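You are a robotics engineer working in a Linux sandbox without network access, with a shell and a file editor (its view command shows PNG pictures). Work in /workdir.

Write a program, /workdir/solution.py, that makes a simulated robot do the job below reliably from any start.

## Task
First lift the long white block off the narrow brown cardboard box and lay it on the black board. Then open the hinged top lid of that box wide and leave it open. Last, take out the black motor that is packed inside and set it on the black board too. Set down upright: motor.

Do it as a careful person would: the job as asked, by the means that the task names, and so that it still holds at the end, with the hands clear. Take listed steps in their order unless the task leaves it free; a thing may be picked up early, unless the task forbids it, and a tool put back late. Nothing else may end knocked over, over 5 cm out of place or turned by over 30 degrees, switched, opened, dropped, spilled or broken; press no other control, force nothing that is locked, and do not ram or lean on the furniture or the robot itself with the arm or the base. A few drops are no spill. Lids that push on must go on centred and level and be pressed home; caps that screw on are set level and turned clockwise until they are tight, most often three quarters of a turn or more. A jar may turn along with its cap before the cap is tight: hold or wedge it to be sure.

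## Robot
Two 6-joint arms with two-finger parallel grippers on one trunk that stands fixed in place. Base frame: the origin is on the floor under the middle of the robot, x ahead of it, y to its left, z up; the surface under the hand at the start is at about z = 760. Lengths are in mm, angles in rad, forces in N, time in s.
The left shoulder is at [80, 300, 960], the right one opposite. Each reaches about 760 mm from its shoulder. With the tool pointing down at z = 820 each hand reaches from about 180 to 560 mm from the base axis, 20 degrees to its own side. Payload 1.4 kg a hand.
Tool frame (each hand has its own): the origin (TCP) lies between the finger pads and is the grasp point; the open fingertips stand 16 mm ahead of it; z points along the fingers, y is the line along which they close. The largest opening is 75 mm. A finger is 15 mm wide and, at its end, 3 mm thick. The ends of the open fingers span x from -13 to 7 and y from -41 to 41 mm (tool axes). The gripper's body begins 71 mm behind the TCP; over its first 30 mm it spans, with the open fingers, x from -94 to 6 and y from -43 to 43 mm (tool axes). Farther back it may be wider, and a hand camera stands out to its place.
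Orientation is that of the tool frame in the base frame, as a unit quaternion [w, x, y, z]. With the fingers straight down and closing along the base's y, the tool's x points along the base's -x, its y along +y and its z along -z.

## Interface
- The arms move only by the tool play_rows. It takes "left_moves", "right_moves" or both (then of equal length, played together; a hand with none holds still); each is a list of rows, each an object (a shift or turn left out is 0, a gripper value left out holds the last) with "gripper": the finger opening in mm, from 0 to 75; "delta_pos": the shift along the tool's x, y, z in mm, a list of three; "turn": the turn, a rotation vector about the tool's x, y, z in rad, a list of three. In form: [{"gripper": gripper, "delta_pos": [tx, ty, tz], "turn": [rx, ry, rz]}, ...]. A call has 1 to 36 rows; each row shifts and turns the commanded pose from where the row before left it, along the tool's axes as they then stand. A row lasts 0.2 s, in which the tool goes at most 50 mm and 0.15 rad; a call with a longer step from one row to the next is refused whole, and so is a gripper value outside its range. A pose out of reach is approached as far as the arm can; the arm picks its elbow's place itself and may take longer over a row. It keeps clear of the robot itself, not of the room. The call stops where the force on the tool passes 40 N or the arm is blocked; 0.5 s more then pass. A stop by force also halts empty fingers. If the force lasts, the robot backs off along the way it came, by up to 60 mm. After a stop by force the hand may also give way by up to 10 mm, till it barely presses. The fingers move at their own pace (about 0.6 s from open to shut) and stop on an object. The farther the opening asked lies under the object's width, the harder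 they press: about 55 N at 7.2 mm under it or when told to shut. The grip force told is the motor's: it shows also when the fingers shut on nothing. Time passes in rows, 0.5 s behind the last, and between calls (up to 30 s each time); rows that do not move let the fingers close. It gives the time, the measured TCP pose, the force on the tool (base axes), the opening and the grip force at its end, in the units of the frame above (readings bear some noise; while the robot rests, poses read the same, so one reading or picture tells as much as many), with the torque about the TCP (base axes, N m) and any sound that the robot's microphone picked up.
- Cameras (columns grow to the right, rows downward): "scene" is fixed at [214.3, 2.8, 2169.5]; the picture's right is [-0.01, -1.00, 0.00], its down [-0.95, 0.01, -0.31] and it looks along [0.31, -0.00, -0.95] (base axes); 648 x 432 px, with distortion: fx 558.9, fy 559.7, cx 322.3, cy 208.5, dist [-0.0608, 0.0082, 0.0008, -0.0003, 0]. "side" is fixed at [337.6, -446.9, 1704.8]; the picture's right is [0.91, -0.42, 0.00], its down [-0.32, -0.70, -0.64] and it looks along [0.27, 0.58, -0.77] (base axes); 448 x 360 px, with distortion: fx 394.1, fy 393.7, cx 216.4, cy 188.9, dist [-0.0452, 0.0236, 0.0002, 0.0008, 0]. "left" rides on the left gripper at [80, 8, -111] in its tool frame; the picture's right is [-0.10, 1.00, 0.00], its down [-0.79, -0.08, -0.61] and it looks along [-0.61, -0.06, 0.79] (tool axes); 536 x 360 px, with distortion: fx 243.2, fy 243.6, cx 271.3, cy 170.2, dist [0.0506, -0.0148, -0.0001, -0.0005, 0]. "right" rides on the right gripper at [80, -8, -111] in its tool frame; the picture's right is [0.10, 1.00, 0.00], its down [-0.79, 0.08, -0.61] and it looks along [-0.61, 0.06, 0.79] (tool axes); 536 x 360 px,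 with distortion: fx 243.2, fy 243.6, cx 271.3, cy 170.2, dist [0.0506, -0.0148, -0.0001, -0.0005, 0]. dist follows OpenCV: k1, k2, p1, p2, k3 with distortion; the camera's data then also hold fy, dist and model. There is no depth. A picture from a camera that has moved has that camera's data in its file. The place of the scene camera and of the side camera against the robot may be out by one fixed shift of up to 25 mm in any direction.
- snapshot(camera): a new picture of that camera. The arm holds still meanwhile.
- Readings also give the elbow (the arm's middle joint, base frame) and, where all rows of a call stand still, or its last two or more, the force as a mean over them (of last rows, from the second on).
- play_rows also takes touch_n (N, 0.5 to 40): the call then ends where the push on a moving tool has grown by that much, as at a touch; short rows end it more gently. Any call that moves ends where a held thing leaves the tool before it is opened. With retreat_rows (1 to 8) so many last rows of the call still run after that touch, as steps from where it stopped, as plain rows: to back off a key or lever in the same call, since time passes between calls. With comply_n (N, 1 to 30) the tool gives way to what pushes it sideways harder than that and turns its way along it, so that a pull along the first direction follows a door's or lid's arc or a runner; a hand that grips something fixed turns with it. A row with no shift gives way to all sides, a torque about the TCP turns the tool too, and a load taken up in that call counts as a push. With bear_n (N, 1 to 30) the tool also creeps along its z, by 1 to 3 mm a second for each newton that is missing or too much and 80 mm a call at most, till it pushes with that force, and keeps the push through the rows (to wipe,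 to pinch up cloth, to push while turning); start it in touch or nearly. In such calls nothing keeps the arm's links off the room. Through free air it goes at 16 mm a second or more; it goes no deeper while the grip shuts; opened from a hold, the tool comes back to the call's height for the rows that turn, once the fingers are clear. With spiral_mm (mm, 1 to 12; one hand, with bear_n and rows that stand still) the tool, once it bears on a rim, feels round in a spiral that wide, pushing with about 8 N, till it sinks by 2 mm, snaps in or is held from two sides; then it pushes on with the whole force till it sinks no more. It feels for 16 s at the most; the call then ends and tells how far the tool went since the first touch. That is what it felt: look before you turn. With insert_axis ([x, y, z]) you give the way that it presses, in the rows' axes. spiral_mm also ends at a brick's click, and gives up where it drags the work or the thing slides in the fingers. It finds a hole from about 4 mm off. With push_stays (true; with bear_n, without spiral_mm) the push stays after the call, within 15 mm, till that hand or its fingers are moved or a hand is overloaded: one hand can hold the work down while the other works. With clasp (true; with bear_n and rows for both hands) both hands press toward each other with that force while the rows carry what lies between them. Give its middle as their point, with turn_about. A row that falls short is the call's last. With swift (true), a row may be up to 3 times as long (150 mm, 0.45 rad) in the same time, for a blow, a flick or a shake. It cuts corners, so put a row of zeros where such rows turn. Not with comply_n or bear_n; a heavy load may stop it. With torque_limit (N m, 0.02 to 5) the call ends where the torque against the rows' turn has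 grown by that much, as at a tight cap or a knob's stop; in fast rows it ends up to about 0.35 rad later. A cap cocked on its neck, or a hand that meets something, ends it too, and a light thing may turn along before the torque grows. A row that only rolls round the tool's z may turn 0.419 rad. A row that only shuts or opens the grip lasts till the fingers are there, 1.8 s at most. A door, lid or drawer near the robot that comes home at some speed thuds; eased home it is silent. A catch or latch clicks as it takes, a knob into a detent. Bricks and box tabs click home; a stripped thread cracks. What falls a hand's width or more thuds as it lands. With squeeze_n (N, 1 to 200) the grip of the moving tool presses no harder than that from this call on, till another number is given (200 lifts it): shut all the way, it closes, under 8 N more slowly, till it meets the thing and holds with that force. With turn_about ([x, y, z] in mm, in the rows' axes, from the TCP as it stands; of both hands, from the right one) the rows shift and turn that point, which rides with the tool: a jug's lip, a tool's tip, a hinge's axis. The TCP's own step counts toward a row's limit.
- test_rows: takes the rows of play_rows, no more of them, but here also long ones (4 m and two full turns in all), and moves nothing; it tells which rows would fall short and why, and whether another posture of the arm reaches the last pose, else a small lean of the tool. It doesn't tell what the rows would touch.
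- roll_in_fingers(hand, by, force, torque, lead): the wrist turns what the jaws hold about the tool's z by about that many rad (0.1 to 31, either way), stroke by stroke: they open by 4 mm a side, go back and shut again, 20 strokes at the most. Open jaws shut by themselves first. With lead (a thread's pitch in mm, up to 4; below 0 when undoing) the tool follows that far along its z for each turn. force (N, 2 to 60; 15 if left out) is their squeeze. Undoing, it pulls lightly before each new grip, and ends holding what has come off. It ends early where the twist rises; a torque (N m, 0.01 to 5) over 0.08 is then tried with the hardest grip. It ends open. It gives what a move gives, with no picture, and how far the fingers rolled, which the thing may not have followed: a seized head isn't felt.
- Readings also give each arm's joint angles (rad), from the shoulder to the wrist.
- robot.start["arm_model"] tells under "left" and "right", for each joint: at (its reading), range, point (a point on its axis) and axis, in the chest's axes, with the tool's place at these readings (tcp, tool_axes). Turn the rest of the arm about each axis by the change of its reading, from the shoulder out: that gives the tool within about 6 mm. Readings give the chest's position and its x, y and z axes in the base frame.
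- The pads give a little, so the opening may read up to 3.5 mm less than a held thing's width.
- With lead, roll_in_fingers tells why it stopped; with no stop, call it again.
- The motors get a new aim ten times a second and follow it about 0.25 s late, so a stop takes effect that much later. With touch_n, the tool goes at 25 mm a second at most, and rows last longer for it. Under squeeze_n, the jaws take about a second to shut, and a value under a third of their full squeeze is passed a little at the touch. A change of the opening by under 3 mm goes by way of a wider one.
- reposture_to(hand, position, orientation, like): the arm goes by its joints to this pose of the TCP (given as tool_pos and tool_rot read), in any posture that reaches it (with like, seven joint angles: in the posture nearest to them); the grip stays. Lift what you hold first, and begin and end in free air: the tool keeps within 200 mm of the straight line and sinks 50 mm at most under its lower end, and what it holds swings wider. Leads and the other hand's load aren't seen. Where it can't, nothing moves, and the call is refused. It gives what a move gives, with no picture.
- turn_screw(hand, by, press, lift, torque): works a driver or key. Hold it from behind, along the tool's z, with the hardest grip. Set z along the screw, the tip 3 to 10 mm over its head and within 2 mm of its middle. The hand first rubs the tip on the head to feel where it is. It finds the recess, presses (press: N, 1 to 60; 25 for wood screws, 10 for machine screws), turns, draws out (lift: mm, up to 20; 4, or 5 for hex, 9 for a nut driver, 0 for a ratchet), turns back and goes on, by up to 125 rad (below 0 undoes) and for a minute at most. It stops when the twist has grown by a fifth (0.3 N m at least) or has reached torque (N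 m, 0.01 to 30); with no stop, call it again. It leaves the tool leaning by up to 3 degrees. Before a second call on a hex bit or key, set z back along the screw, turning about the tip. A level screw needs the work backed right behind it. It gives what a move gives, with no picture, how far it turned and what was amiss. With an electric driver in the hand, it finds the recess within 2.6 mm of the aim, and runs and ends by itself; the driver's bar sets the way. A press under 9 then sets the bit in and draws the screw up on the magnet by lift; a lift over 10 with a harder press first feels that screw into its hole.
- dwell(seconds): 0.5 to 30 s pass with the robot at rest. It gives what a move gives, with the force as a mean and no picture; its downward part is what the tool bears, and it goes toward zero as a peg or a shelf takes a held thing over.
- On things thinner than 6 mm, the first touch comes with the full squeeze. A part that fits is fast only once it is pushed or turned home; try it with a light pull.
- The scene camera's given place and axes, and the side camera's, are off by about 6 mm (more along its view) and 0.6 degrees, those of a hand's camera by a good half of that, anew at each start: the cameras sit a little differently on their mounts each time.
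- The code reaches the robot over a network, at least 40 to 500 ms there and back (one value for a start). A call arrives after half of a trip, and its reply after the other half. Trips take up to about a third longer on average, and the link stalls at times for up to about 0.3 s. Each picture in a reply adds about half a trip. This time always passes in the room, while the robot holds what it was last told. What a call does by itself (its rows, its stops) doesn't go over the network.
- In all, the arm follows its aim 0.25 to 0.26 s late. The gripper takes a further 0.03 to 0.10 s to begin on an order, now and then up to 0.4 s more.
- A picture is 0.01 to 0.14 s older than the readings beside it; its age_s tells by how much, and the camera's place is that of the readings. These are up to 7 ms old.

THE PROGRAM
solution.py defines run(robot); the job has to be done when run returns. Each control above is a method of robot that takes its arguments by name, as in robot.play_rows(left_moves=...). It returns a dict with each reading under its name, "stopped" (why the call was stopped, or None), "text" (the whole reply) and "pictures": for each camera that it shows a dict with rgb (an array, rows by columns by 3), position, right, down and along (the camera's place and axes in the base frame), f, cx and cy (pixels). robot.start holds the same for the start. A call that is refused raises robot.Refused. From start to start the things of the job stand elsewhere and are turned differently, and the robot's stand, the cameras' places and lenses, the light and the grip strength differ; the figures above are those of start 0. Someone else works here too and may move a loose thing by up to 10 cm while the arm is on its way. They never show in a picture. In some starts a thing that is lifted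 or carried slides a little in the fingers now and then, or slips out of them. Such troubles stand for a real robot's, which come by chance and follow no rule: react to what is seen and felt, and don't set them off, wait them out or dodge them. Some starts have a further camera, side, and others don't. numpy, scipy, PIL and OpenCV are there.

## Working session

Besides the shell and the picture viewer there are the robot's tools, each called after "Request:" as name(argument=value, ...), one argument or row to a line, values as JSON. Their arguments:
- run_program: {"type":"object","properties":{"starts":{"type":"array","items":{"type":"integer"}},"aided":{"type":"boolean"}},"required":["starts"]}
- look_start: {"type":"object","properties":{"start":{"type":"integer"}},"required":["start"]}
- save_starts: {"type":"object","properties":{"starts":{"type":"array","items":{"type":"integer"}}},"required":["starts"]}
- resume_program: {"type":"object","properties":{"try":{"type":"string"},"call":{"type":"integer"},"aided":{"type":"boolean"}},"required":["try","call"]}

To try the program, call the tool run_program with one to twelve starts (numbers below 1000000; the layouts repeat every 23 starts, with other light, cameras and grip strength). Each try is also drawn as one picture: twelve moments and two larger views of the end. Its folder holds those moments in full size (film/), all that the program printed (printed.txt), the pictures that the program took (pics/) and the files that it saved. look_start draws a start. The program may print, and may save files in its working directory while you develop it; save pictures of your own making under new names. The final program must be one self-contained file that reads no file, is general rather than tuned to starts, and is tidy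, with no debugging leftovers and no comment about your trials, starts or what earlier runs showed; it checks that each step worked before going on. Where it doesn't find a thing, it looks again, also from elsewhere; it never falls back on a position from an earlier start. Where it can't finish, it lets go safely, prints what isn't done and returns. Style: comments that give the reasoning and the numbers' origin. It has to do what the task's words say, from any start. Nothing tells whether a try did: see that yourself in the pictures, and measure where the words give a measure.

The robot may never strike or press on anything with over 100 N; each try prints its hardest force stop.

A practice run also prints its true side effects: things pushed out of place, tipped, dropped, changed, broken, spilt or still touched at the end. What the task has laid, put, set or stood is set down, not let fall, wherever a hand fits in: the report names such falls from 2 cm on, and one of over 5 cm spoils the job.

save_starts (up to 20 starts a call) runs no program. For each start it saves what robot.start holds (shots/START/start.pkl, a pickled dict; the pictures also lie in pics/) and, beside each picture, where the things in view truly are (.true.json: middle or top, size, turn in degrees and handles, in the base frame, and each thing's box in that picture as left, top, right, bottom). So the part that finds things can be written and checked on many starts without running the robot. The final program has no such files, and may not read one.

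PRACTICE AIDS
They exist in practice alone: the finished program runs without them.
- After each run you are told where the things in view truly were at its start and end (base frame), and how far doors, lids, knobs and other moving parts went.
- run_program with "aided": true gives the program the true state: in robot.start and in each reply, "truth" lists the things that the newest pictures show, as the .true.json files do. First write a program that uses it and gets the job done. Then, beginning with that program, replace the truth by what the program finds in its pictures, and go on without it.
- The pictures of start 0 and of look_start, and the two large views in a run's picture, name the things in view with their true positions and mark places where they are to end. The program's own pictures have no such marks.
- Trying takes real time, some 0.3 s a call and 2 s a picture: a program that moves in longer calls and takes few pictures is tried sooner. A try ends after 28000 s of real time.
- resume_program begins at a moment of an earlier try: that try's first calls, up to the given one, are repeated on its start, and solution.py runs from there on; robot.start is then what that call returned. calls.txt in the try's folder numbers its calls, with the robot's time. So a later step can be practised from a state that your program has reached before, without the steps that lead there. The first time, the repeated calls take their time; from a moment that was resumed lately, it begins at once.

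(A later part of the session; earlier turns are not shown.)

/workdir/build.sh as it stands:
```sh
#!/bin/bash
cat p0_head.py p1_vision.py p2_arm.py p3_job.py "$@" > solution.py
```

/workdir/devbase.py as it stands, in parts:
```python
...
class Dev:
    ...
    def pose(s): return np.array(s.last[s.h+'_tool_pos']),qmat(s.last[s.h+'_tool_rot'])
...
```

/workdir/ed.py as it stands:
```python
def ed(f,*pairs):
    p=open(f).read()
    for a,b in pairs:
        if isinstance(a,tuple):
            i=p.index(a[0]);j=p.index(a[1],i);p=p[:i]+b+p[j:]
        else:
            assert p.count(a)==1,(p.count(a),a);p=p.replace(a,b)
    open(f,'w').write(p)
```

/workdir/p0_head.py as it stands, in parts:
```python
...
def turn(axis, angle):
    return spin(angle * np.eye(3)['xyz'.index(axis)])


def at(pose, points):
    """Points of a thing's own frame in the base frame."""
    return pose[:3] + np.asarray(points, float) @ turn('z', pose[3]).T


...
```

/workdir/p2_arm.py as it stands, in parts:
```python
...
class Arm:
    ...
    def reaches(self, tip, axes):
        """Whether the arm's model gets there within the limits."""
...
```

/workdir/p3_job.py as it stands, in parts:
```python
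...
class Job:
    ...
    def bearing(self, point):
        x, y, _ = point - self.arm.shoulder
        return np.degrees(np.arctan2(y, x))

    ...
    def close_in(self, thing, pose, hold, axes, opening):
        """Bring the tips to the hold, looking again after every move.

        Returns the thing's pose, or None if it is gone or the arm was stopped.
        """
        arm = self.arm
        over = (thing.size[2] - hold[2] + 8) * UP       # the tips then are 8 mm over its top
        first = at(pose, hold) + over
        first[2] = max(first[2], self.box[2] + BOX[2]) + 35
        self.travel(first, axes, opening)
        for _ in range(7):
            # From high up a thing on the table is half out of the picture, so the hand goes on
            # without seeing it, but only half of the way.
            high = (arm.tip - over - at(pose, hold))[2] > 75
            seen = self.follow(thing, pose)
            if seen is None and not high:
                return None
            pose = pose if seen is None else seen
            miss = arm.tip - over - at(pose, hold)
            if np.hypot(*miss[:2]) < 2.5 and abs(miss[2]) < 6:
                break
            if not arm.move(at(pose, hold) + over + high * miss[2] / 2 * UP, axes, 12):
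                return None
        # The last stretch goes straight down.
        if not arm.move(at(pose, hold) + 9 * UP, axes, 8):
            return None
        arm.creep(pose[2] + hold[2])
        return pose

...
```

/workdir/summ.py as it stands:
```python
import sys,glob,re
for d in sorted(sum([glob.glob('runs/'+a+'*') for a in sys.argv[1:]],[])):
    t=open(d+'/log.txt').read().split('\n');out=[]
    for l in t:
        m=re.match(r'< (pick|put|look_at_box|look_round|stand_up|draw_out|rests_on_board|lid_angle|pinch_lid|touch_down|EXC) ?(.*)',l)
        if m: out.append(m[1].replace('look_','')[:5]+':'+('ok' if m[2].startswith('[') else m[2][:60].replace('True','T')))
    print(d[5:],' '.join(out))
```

Request:
run_program(
  starts=[94,95,96,97,98,99,100,101,102,103,104,105],
)

```text
start 94: the program ran to its end; ended at 168 s after 140 calls; force stops 0; side effects: none; picture: runs/045_start94/film.png
truly, at the start (base frame, mm): white block middle [617.0, 151.0, 883.0]; black board middle [584.0, -76.0, 768.0], turned -92.0 degrees; cardboard box lid middle [588.0, 160.0, 874.0], turned to -0.0 degrees (shut 0.0, open 150.0); yellow sticky flag middle [524.0, -318.0, 760.0], turned 138.0 degrees; flat usb plug middle [466.0, 456.0, 764.0], turned -5.0 degrees; small screwdriver middle [563.0, -394.0, 767.0], turned -53.0 degrees; usb lead middle [616.0, 304.0, 764.0]; cardboard box middle [591.0, 160.0, 816.0], turned 90.0 degrees; data plug middle [562.0, 456.0, 764.0], turned 30.0 degrees; eraser middle [450.0, -520.0, 766.0], turned -110.0 degrees; driver bit middle [629.0, -398.0, 763.0], turned -88.0 degrees; sticky note pad middle [610.0, -439.0, 769.0], turned -70.0 degrees; yellow sticky flag middle [485.0, -52.0, 777.0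], turned 85.0 degrees; yellow sticky flag middle [549.0, -69.0, 779.0], turned 178.0 degrees; yellow pencil middle [664.0, -426.0, 764.0], turned -92.0 degrees; data lead middle [717.0, 243.0, 766.0]
truly, at the end (base frame, mm): white block middle [556.0, -26.0, 785.0]; black board middle [584.0, -77.0, 768.0], turned -92.0 degrees; cardboard box lid middle [774.0, 160.0, 925.0], turned to 150.0 degrees (shut 0.0, open 150.0); long stepper motor middle [577.0, 43.0, 810.0], turned 89.0 degrees; eraser middle [450.0, -520.0, 766.0], turned -110.0 degrees; flat usb plug middle [466.0, 456.0, 764.0], turned -5.0 degrees; marker pen middle [460.0, -650.0, 769.0], turned -78.0 degrees; cardboard box middle [588.0, 159.0, 816.0], turned 90.0 degrees; data plug middle [562.0, 456.0, 764.0], turned 30.0 degrees; usb lead middle [616.0, 304.0, 764.0]; yellow sticky flag middle [524.0, -318.0, 760.0], turned 138.0 degrees; small screwdriver middle [563.0, -394.0, 767.0], turned -53.0 degrees; sticky note pad middle [610.0, -439.0, 769.0], turned -70.0 degrees; driver bit middle [629.0, -398.0, 763.0], turned -88.0 degrees; yellow jar lid middle [711.0, -494.0, 844.0], turned -90.0 degrees; yellow pencil middle [664.0, -426.0, 764.0], turned -92.0 degrees
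truly, parts that move: cardboard box lid turns from 0 (shut) to 150 (open) degrees: -0 at the start, -0 to 150 on the way, 150 at the end; jog button slides from 0 (shut) to 3 (open) mm: -0 at the start, -0 to -0 on the way, -0 at the end; red stop knob slides from 0 (shut) to 7 (open) mm: 0 at the start, 0 to 0 on the way, 0 at the end; self test button slides from 0 (shut) to 2 (open) mm: -0 at the start, -0 to -0 on the way, -0 at the end; control box power switch turns from -9 (shut) to 9 (open) degrees: 9 at the start, 9 to 9 on the way, 9 at the end; home button slides from 0 (shut) to 2 (open) mm: -0 at the start, -0 to -0 on the way, -0 at the end; clear button slides from 0 (shut) to 2 (open) mm: -0 at the start, -0 to -0 on the way, -0 at the end

start 95: the program ran to its end; ended at 217 s after 172 calls; force stops 0; side effects: none; picture: runs/045_start95/film.png
truly, at the start (base frame, mm): white block middle [579.0, 170.0, 883.0]; black board middle [492.0, -97.0, 768.0], turned -3.0 degrees; cardboard box lid middle [588.0, 160.0, 874.0], turned to -0.0 degrees (shut 0.0, open 150.0); yellow sticky flag middle [465.0, -195.0, 777.0], turned 174.0 degrees; yellow sticky flag middle [524.0, -318.0, 760.0], turned 138.0 degrees; flat usb plug middle [466.0, 456.0, 764.0], turned -5.0 degrees; yellow sticky flag middle [483.0, -131.0, 779.0], turned -93.0 degrees; small screwdriver middle [563.0, -394.0, 767.0], turned -53.0 degrees; eraser middle [450.0, -520.0, 766.0], turned -110.0 degrees; cardboard box middle [591.0, 160.0, 816.0], turned 90.0 degrees; usb lead middle [616.0, 304.0, 764.0]; data plug middle [562.0, 456.0, 764.0], turned 30.0 degrees; sticky note pad middle [610.0, -439.0, 769.0], turned -70.0 degrees; yellow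 pencil middle [664.0, -426.0, 764.0], turned -92.0 degrees; data lead middle [717.0, 243.0, 766.0]; yellow jar lid middle [711.0, -494.0, 844.0], turned -90.0 degrees
truly, at the end (base frame, mm): white block middle [405.0, -27.0, 785.0]; black board middle [492.0, -97.0, 768.0], turned -3.0 degrees; cardboard box lid middle [762.0, 161.0, 937.0], turned to 141.7 degrees (shut 0.0, open 150.0); long stepper motor middle [538.0, -13.0, 810.0], turned 87.0 degrees; eraser middle [450.0, -520.0, 766.0], turned -110.0 degrees; flat usb plug middle [466.0, 456.0, 764.0], turned -5.0 degrees; marker pen middle [460.0, -650.0, 769.0], turned -78.0 degrees; cardboard box middle [584.0, 162.0, 816.0], turned 90.0 degrees; data plug middle [562.0, 456.0, 764.0], turned 30.0 degrees; usb lead middle [616.0, 304.0, 764.0]; yellow sticky flag middle [524.0, -318.0, 760.0], turned 138.0 degrees; sticky note pad middle [610.0, -439.0, 769.0], turned -70.0 degrees; small screwdriver middle [563.0, -394.0, 767.0], turned -53.0 degrees; driver bit middle [629.0, -398.0, 763.0], turned -88.0 degrees; sponge middle [470.0, -820.0, 776.0]; yellow jar lid middle [711.0, -494.0, 844.0], turned -90.0 degrees
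truly, parts that move: cardboard box lid turns from 0 (shut) to 150 (open) degrees: -0 at the start, -0 to 141.7 on the way, 141.7 at the end; jog button slides from 0 (shut) to 3 (open) mm: -0 at the start, -0 to -0 on the way, -0 at the end; control box power switch turns from -9 (shut) to 9 (open) degrees: 9 at the start, 9 to 9 on the way, 9 at the end; self test button slides from 0 (shut) to 2 (open) mm: -0 at the start, -0 to -0 on the way, -0 at the end; home button slides from 0 (shut) to 2 (open) mm: -0 at the start, -0 to -0 on the way, -0 at the end; clear button slides from 0 (shut) to 2 (open) mm: -0 at the start, -0 to -0 on the way, -0 at the end

start 96: the program ran to its end; ended at 200 s after 138 calls; force stops 0; side effects: none; picture: runs/045_start96/film.png
truly, at the start (base frame, mm): white block middle [586.0, 191.0, 883.0]; black board middle [503.0, -85.0, 769.0], turned -17.0 degrees; cardboard box lid middle [588.0, 210.0, 874.0], turned to -0.0 degrees (shut 0.0, open 150.0); yellow sticky flag middle [453.0, -174.0, 777.0], turned 160.0 degrees; yellow sticky flag middle [524.0, -268.0, 760.0], turned 138.0 degrees; eraser middle [450.0, -470.0, 766.0], turned -110.0 degrees; small screwdriver middle [563.0, -344.0, 767.0], turned -53.0 degrees; yellow sticky flag middle [487.0, -115.0, 779.0], turned -107.0 degrees; cardboard box middle [591.0, 210.0, 816.0], turned 90.0 degrees; flat usb plug middle [466.0, 506.0, 764.0], turned -5.0 degrees; usb lead middle [616.0, 354.0, 764.0]; sticky note pad middle [610.0, -389.0, 769.0], turned -70.0 degrees; driver bit middle [629.0, -348.0, 763.0], turned -88.0 degrees; data plug middle [562.0, 506.0, 764.0], turned 30.0 degrees; yellow pencil middle [664.0, -376.0,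 764.0], turned -92.0 degrees; marker pen middle [460.0, -600.0, 769.0], turned -78.0 degrees
truly, at the end (base frame, mm): white block middle [432.0, -47.0, 785.0]; black board middle [503.0, -85.0, 769.0], turned -17.0 degrees; cardboard box lid middle [767.0, 211.0, 935.0], turned to 143.3 degrees (shut 0.0, open 150.0); long stepper motor middle [416.0, 30.0, 811.0], turned 90.0 degrees; eraser middle [450.0, -470.0, 766.0], turned -110.0 degrees; marker pen middle [460.0, -600.0, 769.0], turned -78.0 degrees; cardboard box middle [588.0, 211.0, 816.0], turned 90.0 degrees; usb lead middle [616.0, 354.0, 764.0]; data plug middle [562.0, 506.0, 764.0], turned 30.0 degrees; sponge middle [470.0, -770.0, 776.0]; sticky note pad middle [610.0, -389.0, 769.0], turned -70.0 degrees; small screwdriver middle [563.0, -344.0, 767.0], turned -53.0 degrees; yellow sticky flag middle [524.0, -268.0, 760.0], turned 138.0 degrees; aa battery middle [650.0, -598.0, 767.0], turned 0.0 degrees; driver bit middle [629.0, -348.0, 763.0], turned -88.0 degrees; yellow jar lid middle [711.0, -444.0, 844.0], turned -90.0 degrees
truly, parts that move: cardboard box lid turns from 0 (shut) to 150 (open) degrees: -0 at the start, -0 to 143.3 on the way, 143.3 at the end; jog button slides from 0 (shut) to 3 (open) mm: -0 at the start, -0 to -0 on the way, -0 at the end; red stop knob slides from 0 (shut) to 7 (open) mm: 0 at the start, 0 to 0 on the way, 0 at the end; self test button slides from 0 (shut) to 2 (open) mm: -0 at the start, -0 to -0 on the way, -0 at the end; home button slides from 0 (shut) to 2 (open) mm: -0 at the start, -0 to -0 on the way, -0 at the end; clear button slides from 0 (shut) to 2 (open) mm: -0 at the start, -0 to -0 on the way, -0 at the end; control box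 power switch turns from -9 (shut) to 9 (open) degrees: 9 at the start, 9 to 9 on the way, 9 at the end

start 97: the program ran to its end; ended at 235 s after 158 calls; force stops 0; side effects: none; picture: runs/045_start97/film.png
truly, at the start (base frame, mm): white block middle [582.0, 208.0, 883.0]; black board middle [584.0, -26.0, 768.0], turned -92.0 degrees; cardboard box lid middle [588.0, 210.0, 874.0], turned to -0.0 degrees (shut 0.0, open 150.0); yellow sticky flag middle [524.0, -268.0, 760.0], turned 138.0 degrees; eraser middle [450.0, -470.0, 766.0], turned -110.0 degrees; small screwdriver middle [563.0, -344.0, 767.0], turned -53.0 degrees; cardboard box middle [591.0, 210.0, 816.0], turned 90.0 degrees; flat usb plug middle [466.0, 506.0, 764.0], turned -5.0 degrees; usb lead middle [616.0, 354.0, 764.0]; sticky note pad middle [610.0, -389.0, 769.0], turned -70.0 degrees; driver bit middle [629.0, -348.0, 763.0], turned -88.0 degrees; data plug middle [562.0, 506.0, 764.0], turned 30.0 degrees; yellow pencil middle [664.0, -376.0, 764.0], turned -92.0 degrees; marker pen middle [460.0, -600.0, 769.0], turned -78.0 degrees; yellow sticky flag middle [485.0, -2.0, 777.0], turned 85.0 degrees; yellow sticky flag middle [549.0, -19.0, 779.0], turned 178.0 degrees
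truly, at the end (base frame, mm): white block middle [569.0, 19.0, 785.0]; black board middle [584.0, -27.0, 768.0], turned -92.0 degrees; cardboard box lid middle [766.0, 212.0, 934.0], turned to 144.1 degrees (shut 0.0, open 150.0); long stepper motor middle [585.0, 92.0, 810.0], turned 85.0 degrees; eraser middle [450.0, -470.0, 766.0], turned -110.0 degrees; marker pen middle [460.0, -600.0, 769.0], turned -78.0 degrees; cardboard box middle [586.0, 212.0, 816.0], turned 90.0 degrees; flat usb plug middle [466.0, 506.0, 764.0], turned -5.0 degrees; usb lead middle [616.0, 354.0, 764.0]; data plug middle [562.0, 506.0, 764.0], turned 30.0 degrees; sponge middle [470.0, -770.0, 776.0]; sticky note pad middle [610.0, -389.0, 769.0], turned -70.0 degrees; yellow sticky flag middle [485.0, -2.0, 777.0], turned 85.0 degrees; small screwdriver middle [563.0, -344.0, 767.0], turned -53.0 degrees; yellow sticky flag middle [524.0, -268.0, 760.0], turned 138.0 degrees; aa battery middle [650.0, -598.0, 767.0], turned 0.0 degrees
truly, parts that move: cardboard box lid turns from 0 (shut) to 150 (open) degrees: -0 at the start, -0 to 144.1 on the way, 144.1 at the end; jog button slides from 0 (shut) to 3 (open) mm: -0 at the start, -0 to -0 on the way, -0 at the end; red stop knob slides from 0 (shut) to 7 (open) mm: 0 at the start, 0 to 0 on the way, 0 at the end; self test button slides from 0 (shut) to 2 (open) mm: -0 at the start, -0 to -0 on the way, -0 at the end; home button slides from 0 (shut) to 2 (open) mm: -0 at the start, -0 to -0 on the way, -0 at the end; clear button slides from 0 (shut) to 2 (open) mm: -0 at the start, -0 to -0 on the way, -0 at the end; control box power switch turns from -9 (shut) to 9 (open) degrees: 9 at the start, 9 to 9 on the way, 9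 at the end

start 98: the program ran to its end; ended at 158 s after 129 calls; force stops 0; side effects: none; picture: runs/045_start98/film.png
truly, at the start (base frame, mm): white block middle [603.0, 141.0, 883.0]; black board middle [506.0, -157.0, 769.0], turned 7.0 degrees; cardboard box lid middle [588.0, 160.0, 874.0], turned to -0.0 degrees (shut 0.0, open 150.0); yellow sticky flag middle [498.0, -258.0, 777.0], turned -175.0 degrees; yellow sticky flag middle [524.0, -318.0, 760.0], turned 138.0 degrees; yellow sticky flag middle [506.0, -192.0, 779.0], turned -82.0 degrees; flat usb plug middle [466.0, 456.0, 764.0], turned -5.0 degrees; small screwdriver middle [563.0, -394.0, 767.0], turned -53.0 degrees; usb lead middle [616.0, 304.0, 764.0]; cardboard box middle [591.0, 160.0, 816.0], turned 90.0 degrees; eraser middle [450.0, -520.0, 766.0], turned -110.0 degrees; data plug middle [562.0, 456.0, 764.0], turned 30.0 degrees; driver bit middle [629.0, -398.0, 763.0], turned -88.0 degrees; sticky note pad middle [610.0, -439.0, 769.0], turned -70.0 degrees; yellow pencil middle [664.0, -426.0, 764.0], turned -92.0 degrees; data lead middle [717.0, 243.0, 766.0]
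truly, at the end (base frame, mm): white block middle [418.0, -140.0, 785.0]; black board middle [506.0, -157.0, 769.0], turned 7.0 degrees; cardboard box lid middle [767.0, 163.0, 936.0], turned to 142.6 degrees (shut 0.0, open 150.0); long stepper motor middle [473.0, -75.0, 811.0], turned 91.0 degrees; eraser middle [450.0, -520.0, 766.0], turned -110.0 degrees; flat usb plug middle [466.0, 456.0, 764.0], turned -5.0 degrees; marker pen middle [460.0, -650.0, 769.0], turned -78.0 degrees; cardboard box middle [588.0, 161.0, 816.0], turned 91.0 degrees; usb lead middle [616.0, 304.0, 764.0]; data plug middle [562.0, 456.0, 764.0], turned 30.0 degrees; yellow sticky flag middle [524.0, -318.0, 760.0], turned 138.0 degrees; sticky note pad middle [610.0, -439.0, 769.0], turned -70.0 degrees; small screwdriver middle [563.0, -394.0, 767.0], turned -53.0 degrees; yellow sticky flag middle [498.0, -258.0, 777.0], turned -175.0 degrees; driver bit middle [629.0, -398.0, 763.0], turned -88.0 degrees; sponge middle [470.0, -820.0, 776.0]
truly, parts that move: cardboard box lid turns from 0 (shut) to 150 (open) degrees: -0 at the start, -0 to 142.6 on the way, 142.6 at the end; jog button slides from 0 (shut) to 3 (open) mm: -0 at the start, -0 to -0 on the way, -0 at the end; red stop knob slides from 0 (shut) to 7 (open) mm: 0 at the start, 0 to 0 on the way, 0 at the end; self test button slides from 0 (shut) to 2 (open) mm: -0 at the start, -0 to -0 on the way, -0 at the end; control box power switch turns from -9 (shut) to 9 (open) degrees: 9 at the start, 9 to 9 on the way, 9 at the end; home button slides from 0 (shut) to 2 (open) mm: -0 at the start, -0 to -0 on the way, -0 at the end; clear button slides from 0 (shut) to 2 (open) mm: -0 at the start, -0 to -0 on the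 way, -0 at the end

start 99: the program ran to its end; ended at 142 s after 125 calls; force stops 0; side effects: none; picture: runs/045_start99/film.png
truly, at the start (base frame, mm): white block middle [606.0, 141.0, 883.0]; black board middle [545.0, -146.0, 769.0], turned 91.0 degrees; cardboard box lid middle [588.0, 160.0, 874.0], turned to -0.0 degrees (shut 0.0, open 150.0); yellow sticky flag middle [524.0, -318.0, 760.0], turned 138.0 degrees; flat usb plug middle [466.0, 456.0, 764.0], turned -5.0 degrees; small screwdriver middle [563.0, -394.0, 767.0], turned -53.0 degrees; usb lead middle [616.0, 304.0, 764.0]; cardboard box middle [591.0, 160.0, 816.0], turned 90.0 degrees; eraser middle [450.0, -520.0, 766.0], turned -110.0 degrees; data plug middle [562.0, 456.0, 764.0], turned 30.0 degrees; yellow sticky flag middle [580.0, -151.0, 779.0], turned 1.0 degrees; driver bit middle [629.0, -398.0, 763.0], turned -88.0 degrees; sticky note pad middle [610.0, -439.0, 769.0], turned -70.0 degrees; yellow sticky flag middle [645.0, -165.0, 777.0], turned -92.0 degrees; yellow pencil middle [664.0, -426.0, 764.0], turned -92.0 degrees; data lead middle [717.0, 243.0, 766.0]
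truly, at the end (base frame, mm): white block middle [491.0, -106.0, 785.0]; black board middle [545.0, -146.0, 769.0], turned 91.0 degrees; cardboard box lid middle [763.0, 165.0, 934.0], turned to 144.0 degrees (shut 0.0, open 150.0); long stepper motor middle [540.0, -16.0, 811.0], turned 91.0 degrees; eraser middle [450.0, -520.0, 766.0], turned -110.0 degrees; marker pen middle [460.0, -650.0, 769.0], turned -78.0 degrees; cardboard box middle [583.0, 163.0, 816.0], turned 91.0 degrees; data plug middle [562.0, 456.0, 764.0], turned 30.0 degrees; usb lead middle [616.0, 304.0, 764.0]; sticky note pad middle [610.0, -439.0, 769.0], turned -70.0 degrees; small screwdriver middle [563.0, -394.0, 767.0], turned -53.0 degrees; driver bit middle [629.0, -398.0, 763.0], turned -88.0 degrees; sponge middle [470.0, -820.0, 776.0]; yellow jar lid middle [711.0, -494.0, 844.0], turned -90.0 degrees; data lead middle [717.0, 243.0, 766.0]; jog button middle [630.0, 570.0, 803.0], slid to -0.0 (shut 0.0, open 3.0)
truly, parts that move: cardboard box lid turns from 0 (shut) to 150 (open) degrees: -0 at the start, -0 to 144 on the way, 144 at the end; jog button slides from 0 (shut) to 3 (open) mm: -0 at the start, -0 to -0 on the way, -0 at the end; red stop knob slides from 0 (shut) to 7 (open) mm: 0 at the start, 0 to 0 on the way, 0 at the end; control box power switch turns from -9 (shut) to 9 (open) degrees: 9 at the start, 9 to 9 on the way, 9 at the end; self test button slides from 0 (shut) to 2 (open) mm: -0 at the start, -0 to -0 on the way, -0 at the end; home button slides from 0 (shut) to 2 (open) mm: -0 at the start, -0 to -0 on the way, -0 at the end; clear button slides from 0 (shut) to 2 (open) mm: -0 at the start, -0 to -0 on the way, -0 at the end

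start 100: the program ran to its end; ended at 188 s after 136 calls; force stops 0; side effects: none; picture: runs/045_start100/film.png
truly, at the start (base frame, mm): white block middle [634.0, 151.0, 883.0]; black board middle [532.0, -131.0, 769.0], turned 81.0 degrees; cardboard box lid middle [588.0, 160.0, 874.0], turned to -0.0 degrees (shut 0.0, open 150.0); yellow sticky flag middle [524.0, -318.0, 760.0], turned 138.0 degrees; flat usb plug middle [466.0, 456.0, 764.0], turned -5.0 degrees; small screwdriver middle [563.0, -394.0, 767.0], turned -53.0 degrees; usb lead middle [616.0, 304.0, 764.0]; cardboard box middle [591.0, 160.0, 816.0], turned 90.0 degrees; eraser middle [450.0, -520.0, 766.0], turned -110.0 degrees; data plug middle [562.0, 456.0, 764.0], turned 30.0 degrees; yellow sticky flag middle [564.0, -143.0, 779.0], turned -9.0 degrees; driver bit middle [629.0, -398.0, 763.0], turned -88.0 degrees; sticky note pad middle [610.0, -439.0, 769.0], turned -70.0 degrees; yellow sticky flag middle [627.0, -167.0, 777.0], turned -102.0 degrees; yellow pencil middle [664.0, -426.0, 764.0], turned -92.0 degrees; data lead middle [717.0, 243.0, 766.0]
truly, at the end (base frame, mm): white block middle [476.0, -184.0, 785.0]; black board middle [532.0, -131.0, 769.0], turned 81.0 degrees; cardboard box lid middle [767.0, 160.0, 937.0], turned to 141.4 degrees (shut 0.0, open 150.0); long stepper motor middle [541.0, -13.0, 811.0], turned 90.0 degrees; eraser middle [450.0, -520.0, 766.0], turned -110.0 degrees; flat usb plug middle [466.0, 456.0, 764.0], turned -5.0 degrees; marker pen middle [460.0, -650.0, 769.0], turned -78.0 degrees; cardboard box middle [590.0, 161.0, 816.0], turned 90.0 degrees; data plug middle [562.0, 456.0, 764.0],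 turned 30.0 degrees; usb lead middle [616.0, 304.0, 764.0]; yellow sticky flag middle [524.0, -318.0, 760.0], turned 138.0 degrees; sticky note pad middle [610.0, -439.0, 769.0], turned -70.0 degrees; small screwdriver middle [563.0, -394.0, 767.0], turned -53.0 degrees; driver bit middle [629.0, -398.0, 763.0], turned -88.0 degrees; sponge middle [470.0, -820.0, 776.0]; yellow jar lid middle [711.0, -494.0, 844.0], turned -90.0 degrees
truly, parts that move: cardboard box lid turns from 0 (shut) to 150 (open) degrees: -0 at the start, -0 to 141.4 on the way, 141.4 at the end; jog button slides from 0 (shut) to 3 (open) mm: -0 at the start, -0 to -0 on the way, -0 at the end; red stop knob slides from 0 (shut) to 7 (open) mm: 0 at the start, 0 to 0 on the way, 0 at the end; control box power switch turns from -9 (shut) to 9 (open) degrees: 9 at the start, 9 to 9 on the way, 9 at the end; self test button slides from 0 (shut) to 2 (open) mm: -0 at the start, -0 to -0 on the way, -0 at the end; home button slides from 0 (shut) to 2 (open) mm: -0 at the start, -0 to -0 on the way, -0 at the end; clear button slides from 0 (shut) to 2 (open) mm: -0 at the start, -0 to -0 on the way, -0 at the end

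start 101: the program ran to its end; ended at 196 s after 140 calls; force stops 0; side effects: none; picture: runs/045_start101/film.png
truly, at the start (base frame, mm): white block middle [568.0, 152.0, 883.0]; black board middle [584.0, -76.0, 768.0], turned -92.0 degrees; cardboard box lid middle [588.0, 160.0, 874.0], turned to -0.0 degrees (shut 0.0, open 150.0); yellow sticky flag middle [524.0, -318.0, 760.0], turned 138.0 degrees; flat usb plug middle [466.0, 456.0, 764.0], turned -5.0 degrees; small screwdriver middle [563.0, -394.0, 767.0], turned -53.0 degrees; usb lead middle [616.0, 304.0, 764.0]; cardboard box middle [591.0, 160.0, 816.0], turned 90.0 degrees; eraser middle [450.0, -520.0, 766.0], turned -110.0 degrees; data plug middle [562.0, 456.0, 764.0], turned 30.0 degrees; driver bit middle [629.0, -398.0, 763.0], turned -88.0 degrees; sticky note pad middle [610.0, -439.0, 769.0], turned -70.0 degrees; yellow sticky flag middle [485.0, -52.0, 777.0], turned 85.0 degrees; yellow sticky flag middle [549.0, -69.0, 779.0], turned 178.0 degrees; yellow pencil middle [664.0, -426.0, 764.0], turned -92.0 degrees; data lead middle [717.0, 243.0, 766.0]
truly, at the end (base frame, mm): white block middle [517.0, -20.0, 785.0]; black board middle [584.0, -77.0, 768.0], turned -92.0 degrees; cardboard box lid middle [767.0, 163.0, 933.0], turned to 144.8 degrees (shut 0.0, open 150.0); long stepper motor middle [577.0, 42.0, 810.0], turned 91.0 degrees; eraser middle [450.0, -520.0, 766.0], turned -110.0 degrees; flat usb plug middle [466.0, 456.0, 764.0], turned -5.0 degrees; marker pen middle [460.0, -650.0, 769.0], turned -78.0 degrees; cardboard box middle [587.0, 161.0, 816.0], turned 90.0 degrees; usb lead middle [616.0, 304.0, 764.0]; data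 plug middle [562.0, 456.0, 764.0], turned 30.0 degrees; yellow sticky flag middle [524.0, -318.0, 760.0], turned 138.0 degrees; sticky note pad middle [610.0, -439.0, 769.0], turned -70.0 degrees; small screwdriver middle [563.0, -394.0, 767.0], turned -53.0 degrees; driver bit middle [629.0, -398.0, 763.0], turned -88.0 degrees; sponge middle [470.0, -820.0, 776.0]; yellow jar lid middle [711.0, -494.0, 844.0], turned -90.0 degrees
truly, parts that move: cardboard box lid turns from 0 (shut) to 150 (open) degrees: -0 at the start, -0 to 144.8 on the way, 144.8 at the end; jog button slides from 0 (shut) to 3 (open) mm: -0 at the start, -0 to -0 on the way, -0 at the end; red stop knob slides from 0 (shut) to 7 (open) mm: 0 at the start, 0 to 0 on the way, 0 at the end; control box power switch turns from -9 (shut) to 9 (open) degrees: 9 at the start, 9 to 9 on the way, 9 at the end; self test button slides from 0 (shut) to 2 (open) mm: -0 at the start, -0 to -0 on the way, -0 at the end; home button slides from 0 (shut) to 2 (open) mm: -0 at the start, -0 to -0 on the way, -0 at the end; clear button slides from 0 (shut) to 2 (open) mm: -0 at the start, -0 to -0 on the way, -0 at the end

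start 102: the program ran to its end; ended at 178 s after 144 calls; force stops 0; side effects: none; picture: runs/045_start102/film.png
truly, at the start (base frame, mm): white block middle [635.0, 158.0, 883.0]; black board middle [529.0, -151.0, 769.0], turned 176.0 degrees; cardboard box lid middle [588.0, 160.0, 874.0], turned to -0.0 degrees (shut 0.0, open 150.0); yellow sticky flag middle [524.0, -318.0, 760.0], turned 138.0 degrees; flat usb plug middle [466.0, 456.0, 764.0], turned -5.0 degrees; small screwdriver middle [563.0, -394.0, 767.0], turned -53.0 degrees; usb lead middle [616.0, 304.0, 764.0]; cardboard box middle [591.0, 160.0, 816.0], turned 90.0 degrees; eraser middle [450.0, -520.0, 766.0], turned -110.0 degrees; data plug middle [562.0, 456.0, 764.0], turned 30.0 degrees; yellow sticky flag middle [539.0, -117.0, 779.0], turned 86.0 degrees; driver bit middle [629.0, -398.0, 763.0], turned -88.0 degrees; sticky note pad middle [610.0, -439.0, 769.0], turned -70.0 degrees; yellow pencil middle [664.0, -426.0, 764.0], turned -92.0 degrees; yellow sticky flag middle [557.0, -53.0, 777.0], turned -7.0 degrees; data lead middle [717.0, 243.0, 766.0]
truly, at the end (base frame, mm): white block middle [442.0, -139.0, 785.0]; black board middle [529.0, -151.0, 769.0], turned 176.0 degrees; cardboard box lid middle [771.0, 162.0, 932.0], turned to 145.2 degrees (shut 0.0, open 150.0); long stepper motor middle [479.0, -67.0, 811.0], turned 83.0 degrees; eraser middle [450.0, -520.0, 766.0], turned -110.0 degrees; flat usb plug middle [466.0, 456.0, 764.0], turned -5.0 degrees; marker pen middle [460.0, -650.0, 769.0], turned -78.0 degrees; cardboard box middle [590.0, 163.0, 816.0], turned 90.0 degrees; data plug middle [562.0, 456.0, 764.0],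 turned 30.0 degrees; usb lead middle [616.0, 304.0, 764.0]; yellow sticky flag middle [524.0, -318.0, 760.0], turned 138.0 degrees; sticky note pad middle [610.0, -439.0, 769.0], turned -70.0 degrees; small screwdriver middle [563.0, -394.0, 767.0], turned -53.0 degrees; driver bit middle [629.0, -398.0, 763.0], turned -88.0 degrees; sponge middle [470.0, -820.0, 776.0]; yellow jar lid middle [711.0, -494.0, 844.0], turned -90.0 degrees
truly, parts that move: cardboard box lid turns from 0 (shut) to 150 (open) degrees: -0 at the start, -0 to 145.2 on the way, 145.2 at the end; jog button slides from 0 (shut) to 3 (open) mm: -0 at the start, -0 to -0 on the way, -0 at the end; red stop knob slides from 0 (shut) to 7 (open) mm: 0 at the start, 0 to 0 on the way, 0 at the end; control box power switch turns from -9 (shut) to 9 (open) degrees: 9 at the start, 9 to 9 on the way, 9 at the end; self test button slides from 0 (shut) to 2 (open) mm: -0 at the start, -0 to -0 on the way, -0 at the end; home button slides from 0 (shut) to 2 (open) mm: -0 at the start, -0 to -0 on the way, -0 at the end; clear button slides from 0 (shut) to 2 (open) mm: -0 at the start, -0 to -0 on the way, -0 at the end

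start 103: the program ran to its end; ended at 206 s after 143 calls; force stops 0; side effects: none; picture: runs/045_start103/film.png
truly, at the start (base frame, mm): white block middle [558.0, 172.0, 883.0]; black board middle [584.0, -76.0, 768.0], turned -92.0 degrees; cardboard box lid middle [588.0, 160.0, 874.0], turned to -0.0 degrees (shut 0.0, open 150.0); yellow sticky flag middle [524.0, -318.0, 760.0], turned 138.0 degrees; flat usb plug middle [466.0, 456.0, 764.0], turned -5.0 degrees; small screwdriver middle [563.0, -394.0, 767.0], turned -53.0 degrees; usb lead middle [616.0, 304.0, 764.0]; cardboard box middle [591.0, 160.0, 816.0], turned 90.0 degrees; eraser middle [450.0, -520.0, 766.0], turned -110.0 degrees; data plug middle [562.0, 456.0, 764.0], turned 30.0 degrees; driver bit middle [629.0, -398.0, 763.0], turned -88.0 degrees; sticky note pad middle [610.0, -439.0, 769.0], turned -70.0 degrees; yellow sticky flag middle [485.0, -52.0, 777.0], turned 85.0 degrees; yellow sticky flag middle [549.0, -69.0, 779.0], turned 178.0 degrees; yellow pencil middle [664.0, -426.0, 764.0], turned -92.0 degrees; data lead middle [717.0, 243.0, 766.0]
truly, at the end (base frame, mm): white block middle [569.0, -29.0, 785.0]; black board middle [584.0, -77.0, 768.0], turned -92.0 degrees; cardboard box lid middle [767.0, 161.0, 934.0], turned to 143.8 degrees (shut 0.0, open 150.0); long stepper motor middle [587.0, 42.0, 810.0], turned 90.0 degrees; eraser middle [450.0, -520.0, 766.0], turned -110.0 degrees; flat usb plug middle [466.0, 456.0, 764.0], turned -5.0 degrees; marker pen middle [460.0, -650.0, 769.0], turned -78.0 degrees; cardboard box middle [587.0, 161.0, 816.0], turned 90.0 degrees; usb lead middle [616.0, 304.0, 764.0]; data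 plug middle [562.0, 456.0, 764.0], turned 30.0 degrees; yellow sticky flag middle [524.0, -318.0, 760.0], turned 138.0 degrees; sticky note pad middle [610.0, -439.0, 769.0], turned -70.0 degrees; small screwdriver middle [563.0, -394.0, 767.0], turned -53.0 degrees; driver bit middle [629.0, -398.0, 763.0], turned -88.0 degrees; sponge middle [470.0, -820.0, 776.0]; yellow jar lid middle [711.0, -494.0, 844.0], turned -90.0 degrees
truly, parts that move: cardboard box lid turns from 0 (shut) to 150 (open) degrees: -0 at the start, -0 to 143.8 on the way, 143.8 at the end; jog button slides from 0 (shut) to 3 (open) mm: -0 at the start, -0 to -0 on the way, -0 at the end; red stop knob slides from 0 (shut) to 7 (open) mm: 0 at the start, 0 to 0 on the way, 0 at the end; self test button slides from 0 (shut) to 2 (open) mm: -0 at the start, -0 to -0 on the way, -0 at the end; control box power switch turns from -9 (shut) to 9 (open) degrees: 9 at the start, 9 to 9 on the way, 9 at the end; home button slides from 0 (shut) to 2 (open) mm: -0 at the start, -0 to -0 on the way, -0 at the end; clear button slides from 0 (shut) to 2 (open) mm: -0 at the start, -0 to -0 on the way, -0 at the end

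start 104: the program ran to its end; ended at 178 s after 164 calls; force stops 0; side effects: none; picture: runs/045_start104/film.png
truly, at the start (base frame, mm): white block middle [613.0, 160.0, 883.0]; black board middle [487.0, -99.0, 768.0], turned 87.0 degrees; cardboard box lid middle [588.0, 160.0, 874.0], turned to -0.0 degrees (shut 0.0, open 150.0); yellow sticky flag middle [524.0, -318.0, 760.0], turned 138.0 degrees; flat usb plug middle [466.0, 456.0, 764.0], turned -5.0 degrees; small screwdriver middle [563.0, -394.0, 767.0], turned -53.0 degrees; eraser middle [450.0, -520.0, 766.0], turned -110.0 degrees; usb lead middle [616.0, 304.0, 764.0]; yellow sticky flag middle [521.0, -108.0, 779.0], turned -3.0 degrees; cardboard box middle [591.0, 160.0, 816.0], turned 90.0 degrees; data plug middle [562.0, 456.0, 764.0], turned 30.0 degrees; driver bit middle [629.0, -398.0, 763.0], turned -88.0 degrees; sticky note pad middle [610.0, -439.0, 769.0], turned -70.0 degrees; yellow sticky flag middle [585.0, -126.0, 777.0], turned -96.0 degrees; yellow pencil middle [664.0, -426.0, 764.0], turned -92.0 degrees; data lead middle [717.0, 243.0, 766.0]
truly, at the end (base frame, mm): white block middle [435.0, -17.0, 785.0]; black board middle [487.0, -99.0, 768.0], turned 86.0 degrees; cardboard box lid middle [758.0, 159.0, 940.0], turned to 139.3 degrees (shut 0.0, open 150.0); long stepper motor middle [558.0, 28.0, 810.0], turned 89.0 degrees; eraser middle [450.0, -520.0, 766.0], turned -110.0 degrees; flat usb plug middle [466.0, 456.0, 764.0], turned -5.0 degrees; marker pen middle [460.0, -650.0, 769.0], turned -78.0 degrees; cardboard box middle [583.0, 162.0, 816.0], turned 89.0 degrees; usb lead middle [616.0, 304.0, 764.0]; data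 plug middle [562.0, 456.0, 764.0], turned 30.0 degrees; yellow sticky flag middle [524.0, -318.0, 760.0], turned 138.0 degrees; sticky note pad middle [610.0, -439.0, 769.0], turned -70.0 degrees; small screwdriver middle [563.0, -394.0, 767.0], turned -53.0 degrees; driver bit middle [629.0, -398.0, 763.0], turned -88.0 degrees; sponge middle [470.0, -820.0, 776.0]; yellow jar lid middle [711.0, -494.0, 844.0], turned -90.0 degrees
truly, parts that move: cardboard box lid turns from 0 (shut) to 150 (open) degrees: -0 at the start, -0 to 139.3 on the way, 139.3 at the end; jog button slides from 0 (shut) to 3 (open) mm: -0 at the start, -0 to -0 on the way, -0 at the end; red stop knob slides from 0 (shut) to 7 (open) mm: 0 at the start, 0 to 0 on the way, 0 at the end; control box power switch turns from -9 (shut) to 9 (open) degrees: 9 at the start, 9 to 9 on the way, 9 at the end; self test button slides from 0 (shut) to 2 (open) mm: -0 at the start, -0 to -0 on the way, -0 at the end; home button slides from 0 (shut) to 2 (open) mm: -0 at the start, -0 to -0 on the way, -0 at the end; clear button slides from 0 (shut) to 2 (open) mm: -0 at the start, -0 to -0 on the way, -0 at the end

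start 105: the program ran to its end; ended at 176 s after 147 calls; force stops 0; side effects: none; picture: runs/045_start105/film.png
truly, at the start (base frame, mm): white block middle [583.0, 214.0, 883.0]; black board middle [542.0, -65.0, 769.0], turned -102.0 degrees; cardboard box lid middle [588.0, 210.0, 874.0], turned to -0.0 degrees (shut 0.0, open 150.0); yellow sticky flag middle [524.0, -268.0, 760.0], turned 138.0 degrees; eraser middle [450.0, -470.0, 766.0], turned -110.0 degrees; small screwdriver middle [563.0, -344.0, 767.0], turned -53.0 degrees; cardboard box middle [591.0, 210.0, 816.0], turned 90.0 degrees; flat usb plug middle [466.0, 506.0, 764.0], turned -5.0 degrees; usb lead middle [616.0, 354.0, 764.0]; sticky note pad middle [610.0, -389.0, 769.0], turned -70.0 degrees; driver bit middle [629.0, -348.0, 763.0], turned -88.0 degrees; data plug middle [562.0, 506.0, 764.0], turned 30.0 degrees; yellow sticky flag middle [511.0, -52.0, 779.0], turned 168.0 degrees; yellow pencil middle [664.0, -376.0, 764.0], turned -92.0 degrees; yellow sticky flag middle [449.0, -23.0, 777.0], turned 75.0 degrees; marker pen middle [460.0, -600.0, 769.0], turned -78.0 degrees
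truly, at the end (base frame, mm): white block middle [480.0, -110.0, 785.0]; black board middle [542.0, -65.0, 769.0], turned -102.0 degrees; cardboard box lid middle [762.0, 212.0, 938.0], turned to 141.4 degrees (shut 0.0, open 150.0); long stepper motor middle [555.0, 50.0, 811.0], turned 90.0 degrees; eraser middle [450.0, -470.0, 766.0], turned -110.0 degrees; marker pen middle [460.0, -600.0, 769.0], turned -78.0 degrees; cardboard box middle [585.0, 211.0, 816.0], turned 90.0 degrees; flat usb plug middle [466.0, 506.0, 764.0], turned -5.0 degrees; usb lead middle [616.0, 354.0, 764.0]; data plug middle [562.0, 506.0, 764.0], turned 30.0 degrees; sponge middle [470.0, -770.0, 776.0]; sticky note pad middle [610.0, -389.0, 769.0], turned -70.0 degrees; yellow sticky flag middle [449.0, -23.0, 777.0], turned 75.0 degrees; small screwdriver middle [563.0, -344.0, 767.0], turned -53.0 degrees; yellow sticky flag middle [524.0, -268.0, 760.0], turned 138.0 degrees; aa battery middle [650.0, -598.0, 767.0], turned 0.0 degrees
truly, parts that move: cardboard box lid turns from 0 (shut) to 150 (open) degrees: -0 at the start, -0 to 141.4 on the way, 141.4 at the end; jog button slides from 0 (shut) to 3 (open) mm: -0 at the start, -0 to -0 on the way, -0 at the end; red stop knob slides from 0 (shut) to 7 (open) mm: 0 at the start, 0 to 0 on the way, 0 at the end; self test button slides from 0 (shut) to 2 (open) mm: -0 at the start, -0 to -0 on the way, -0 at the end; control box power switch turns from -9 (shut) to 9 (open) degrees: 9 at the start, 9 to 9 on the way, 9 at the end; home button slides from 0 (shut) to 2 (open) mm: -0 at the start, -0 to -0 on the way, -0 at the end; clear button slides from 0 (shut) to 2 (open) mm: -0 at the start, -0 to -0 on the way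, -0 at the end
```

```bash
cd /workdir; python3 summ.py 045 | cut -c1-200; cat > e1.py <<'E'
from ed import ed
ed('p3_job.py',
("""            pose = pose if seen is None else seen
            miss = arm.tip - over - at(pose, hold)
""","""            pose = pose if seen is None else seen
            # The arm's limits have 15 mm to spare; a thing that lies farther out needs a new plan.
            spare = 15 * turn('z', self.bearing(pose[:3]))[:, 0]
            if not any(arm.reaches(at(pose, hold) + over - back, axes) for back in (0, spare)):
                return None
            miss = arm.tip - over - at(pose, hold)
"""),
("Returns the thing's pose, or None if it is gone or the arm was stopped.","Returns the thing's pose, or None if it is gone, out of reach or the arm was stopped."))
E
python3 e1.py; ./build.sh; awk 'length>100{print FILENAME": "FNR": "$0}' p0_head.py p1_vision.py p2_arm.py p3_job.py
cat > lint.py <<'E'
import ast,re,collections
src=open('solution.py').read();t=ast.parse(src)
names=collections.Counter(re.findall(r'[A-Za-z_]\w*',re.sub(r'#.*','',src)))
glob=set()
for n in ast.walk(t):
    if isinstance(n,(ast.FunctionDef,ast.ClassDef)) and names[n.name]<2: print('unused def',n.name)
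    if isinstance(n,(ast.Import,ast.ImportFrom)):
        for a in n.names:
            if names[a.asname or a.name]<2: print('unused import',a.name)
for n in t.body:
    if isinstance(n,ast.Assign):
        for x in ast.walk(n):
            if isinstance(x,ast.Name) and isinstance(x.ctx,ast.Store):
                glob.add(x.id)
                if names[x.id]<2: print('unused global',x.id)
    if isinstance(n,(ast.FunctionDef,ast.ClassDef)): glob.add(n.name)
for f in ast.walk(t):
    if isinstance(f,ast.FunctionDef):
        st={x.id for x in ast.walk(f) if isinstance(x,ast.Name) and isinstance(x.ctx,ast.Store)}|{a.arg for a in f.args.args}
        ld={x.id for x in ast.walk(f) if isinstance(x,ast.Name) and isinstance(x.ctx,ast.Load)}
        for v in st-ld-{'_','self'}: print('unused local',f.name,v)
        for v in st&glob: print('shadow',f.name,v)
E
python3 lint.py
```

```text
045_start100 at_bo:ok pick:T touch:T put:T round:ok rests:T lid_a:0 pinch:T lid_a:28 lid_a:135 at_bo:ok pick:T touch:T put:T round:ok rests:T round:ok rests:T lid_a:140
045_start101 at_bo:ok pick:T touch:T put:T round:ok rests:T lid_a:0 pinch:T lid_a:28 lid_a:145 at_bo:ok pick:T touch:T put:T round:ok rests:T round:ok rests:T lid_a:145
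045_start102 at_bo:ok pick:T touch:T put:T round:ok rests:T lid_a:0 pinch:T lid_a:28 lid_a:140 at_bo:ok pick:T put:False at_bo:ok pick:T touch:T put:T round:ok rests:T round:ok rests:T lid_a:145
045_start103 at_bo:ok pick:T touch:T put:T round:ok rests:T lid_a:0 pinch:T lid_a:28 lid_a:145 at_bo:ok pick:T touch:T put:T round:ok rests:T round:ok rests:T lid_a:145
045_start104 at_bo:ok pick:T touch:T put:T round:ok rests:T lid_a:0 pinch:T lid_a:21 pinch:T lid_a:28 lid_a:135 at_bo:ok pick:T touch:T put:T round:ok rests:T round:ok rests:T lid_a:135
045_start105 at_bo:ok pick:T touch:T put:T round:ok rests:T lid_a:0 pinch:T lid_a:28 lid_a:140 at_bo:ok pick:T touch:T put:T round:ok rests:T round:ok rests:T lid_a:140
045_start94 at_bo:ok pick:T touch:T put:T round:ok rests:T lid_a:0 pinch:T lid_a:28 lid_a:145 at_bo:ok pick:T touch:T put:T round:ok rests:T round:ok rests:T lid_a:150
045_start95 at_bo:ok pick:T touch:T put:T round:ok rests:T lid_a:0 pinch:T lid_a:0 pinch:T lid_a:0 pinch:T lid_a:28 lid_a:140 at_bo:ok pick:T touch:T put:T round:ok rests:T round:ok rests:T lid_a:140
045_start96 at_bo:ok pick:T touch:T put:T round:ok rests:T lid_a:0 pinch:T lid_a:28 lid_a:140 at_bo:ok pick:T touch:T put:T round:ok rests:T round:ok rests:T lid_a:140
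045_start97 at_bo:ok pick:T touch:T put:T round:ok rests:T lid_a:0 pinch:T lid_a:0 pinch:T lid_a:28 lid_a:140 at_bo:ok pick:T put:False at_bo:ok pick:T touch:T put:T round:ok rests:T round:ok rests:T 
045_start98 at_bo:ok pick:T touch:T put:T round:ok rests:T lid_a:0 pinch:T lid_a:28 lid_a:140 at_bo:ok pick:T touch:T put:T round:ok rests:T round:ok rests:T lid_a:140
045_start99 at_bo:ok pick:T touch:T put:T round:ok rests:T lid_a:0 pinch:T lid_a:28 lid_a:145 at_bo:ok pick:T touch:T put:T round:ok rests:T round:ok rests:T lid_a:145
p1_vision.py: 62:     """The motor's caps are white where they mirror the light, elsewhere as dull as (130, 120, 110)."""
p1_vision.py: 152:         Edge(a, b, out, count, (out, UP)), Edge(a - CAP * UP, b - CAP * UP, -UP, count, (out, -UP)))]
p1_vision.py: 233:     pixels, normals, _ = project(view, outline, state + np.vstack([0 * scale, np.diag(scale) / 100]))
p2_arm.py: 22:     return [np.vstack([np.linspace(a, b, 12) for part in parts for a, b in combinations(part, 2)]) - TIP
p2_arm.py: 37:         self.model = {key: np.array(value) for key, value in robot.start['arm_model']['left'].items()
p2_arm.py: 79:             turns = Rotation.from_rotvec(model['axis'][free] * (angles - model['at'][free])[:, None])
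p3_job.py: 476:                 rubs = np.array([max(4 - self.clearance(place, axes, parts), 0) for place in places])
p3_job.py: 477:                 tip = places[np.argmax(free - 10 * rubs - np.linalg.norm(places - tip, axis=1) / 10)]
unused def run
unused local white g
unused local metal g
shadow top_edges x
shadow sleeve_edges x
shadow end_edges x
shadow face_edges x
shadow project outside
shadow hand_points x
shadow pixel x
shadow hide corners
shadow __init__ e
shadow bearing x
shadow draw_out x
```

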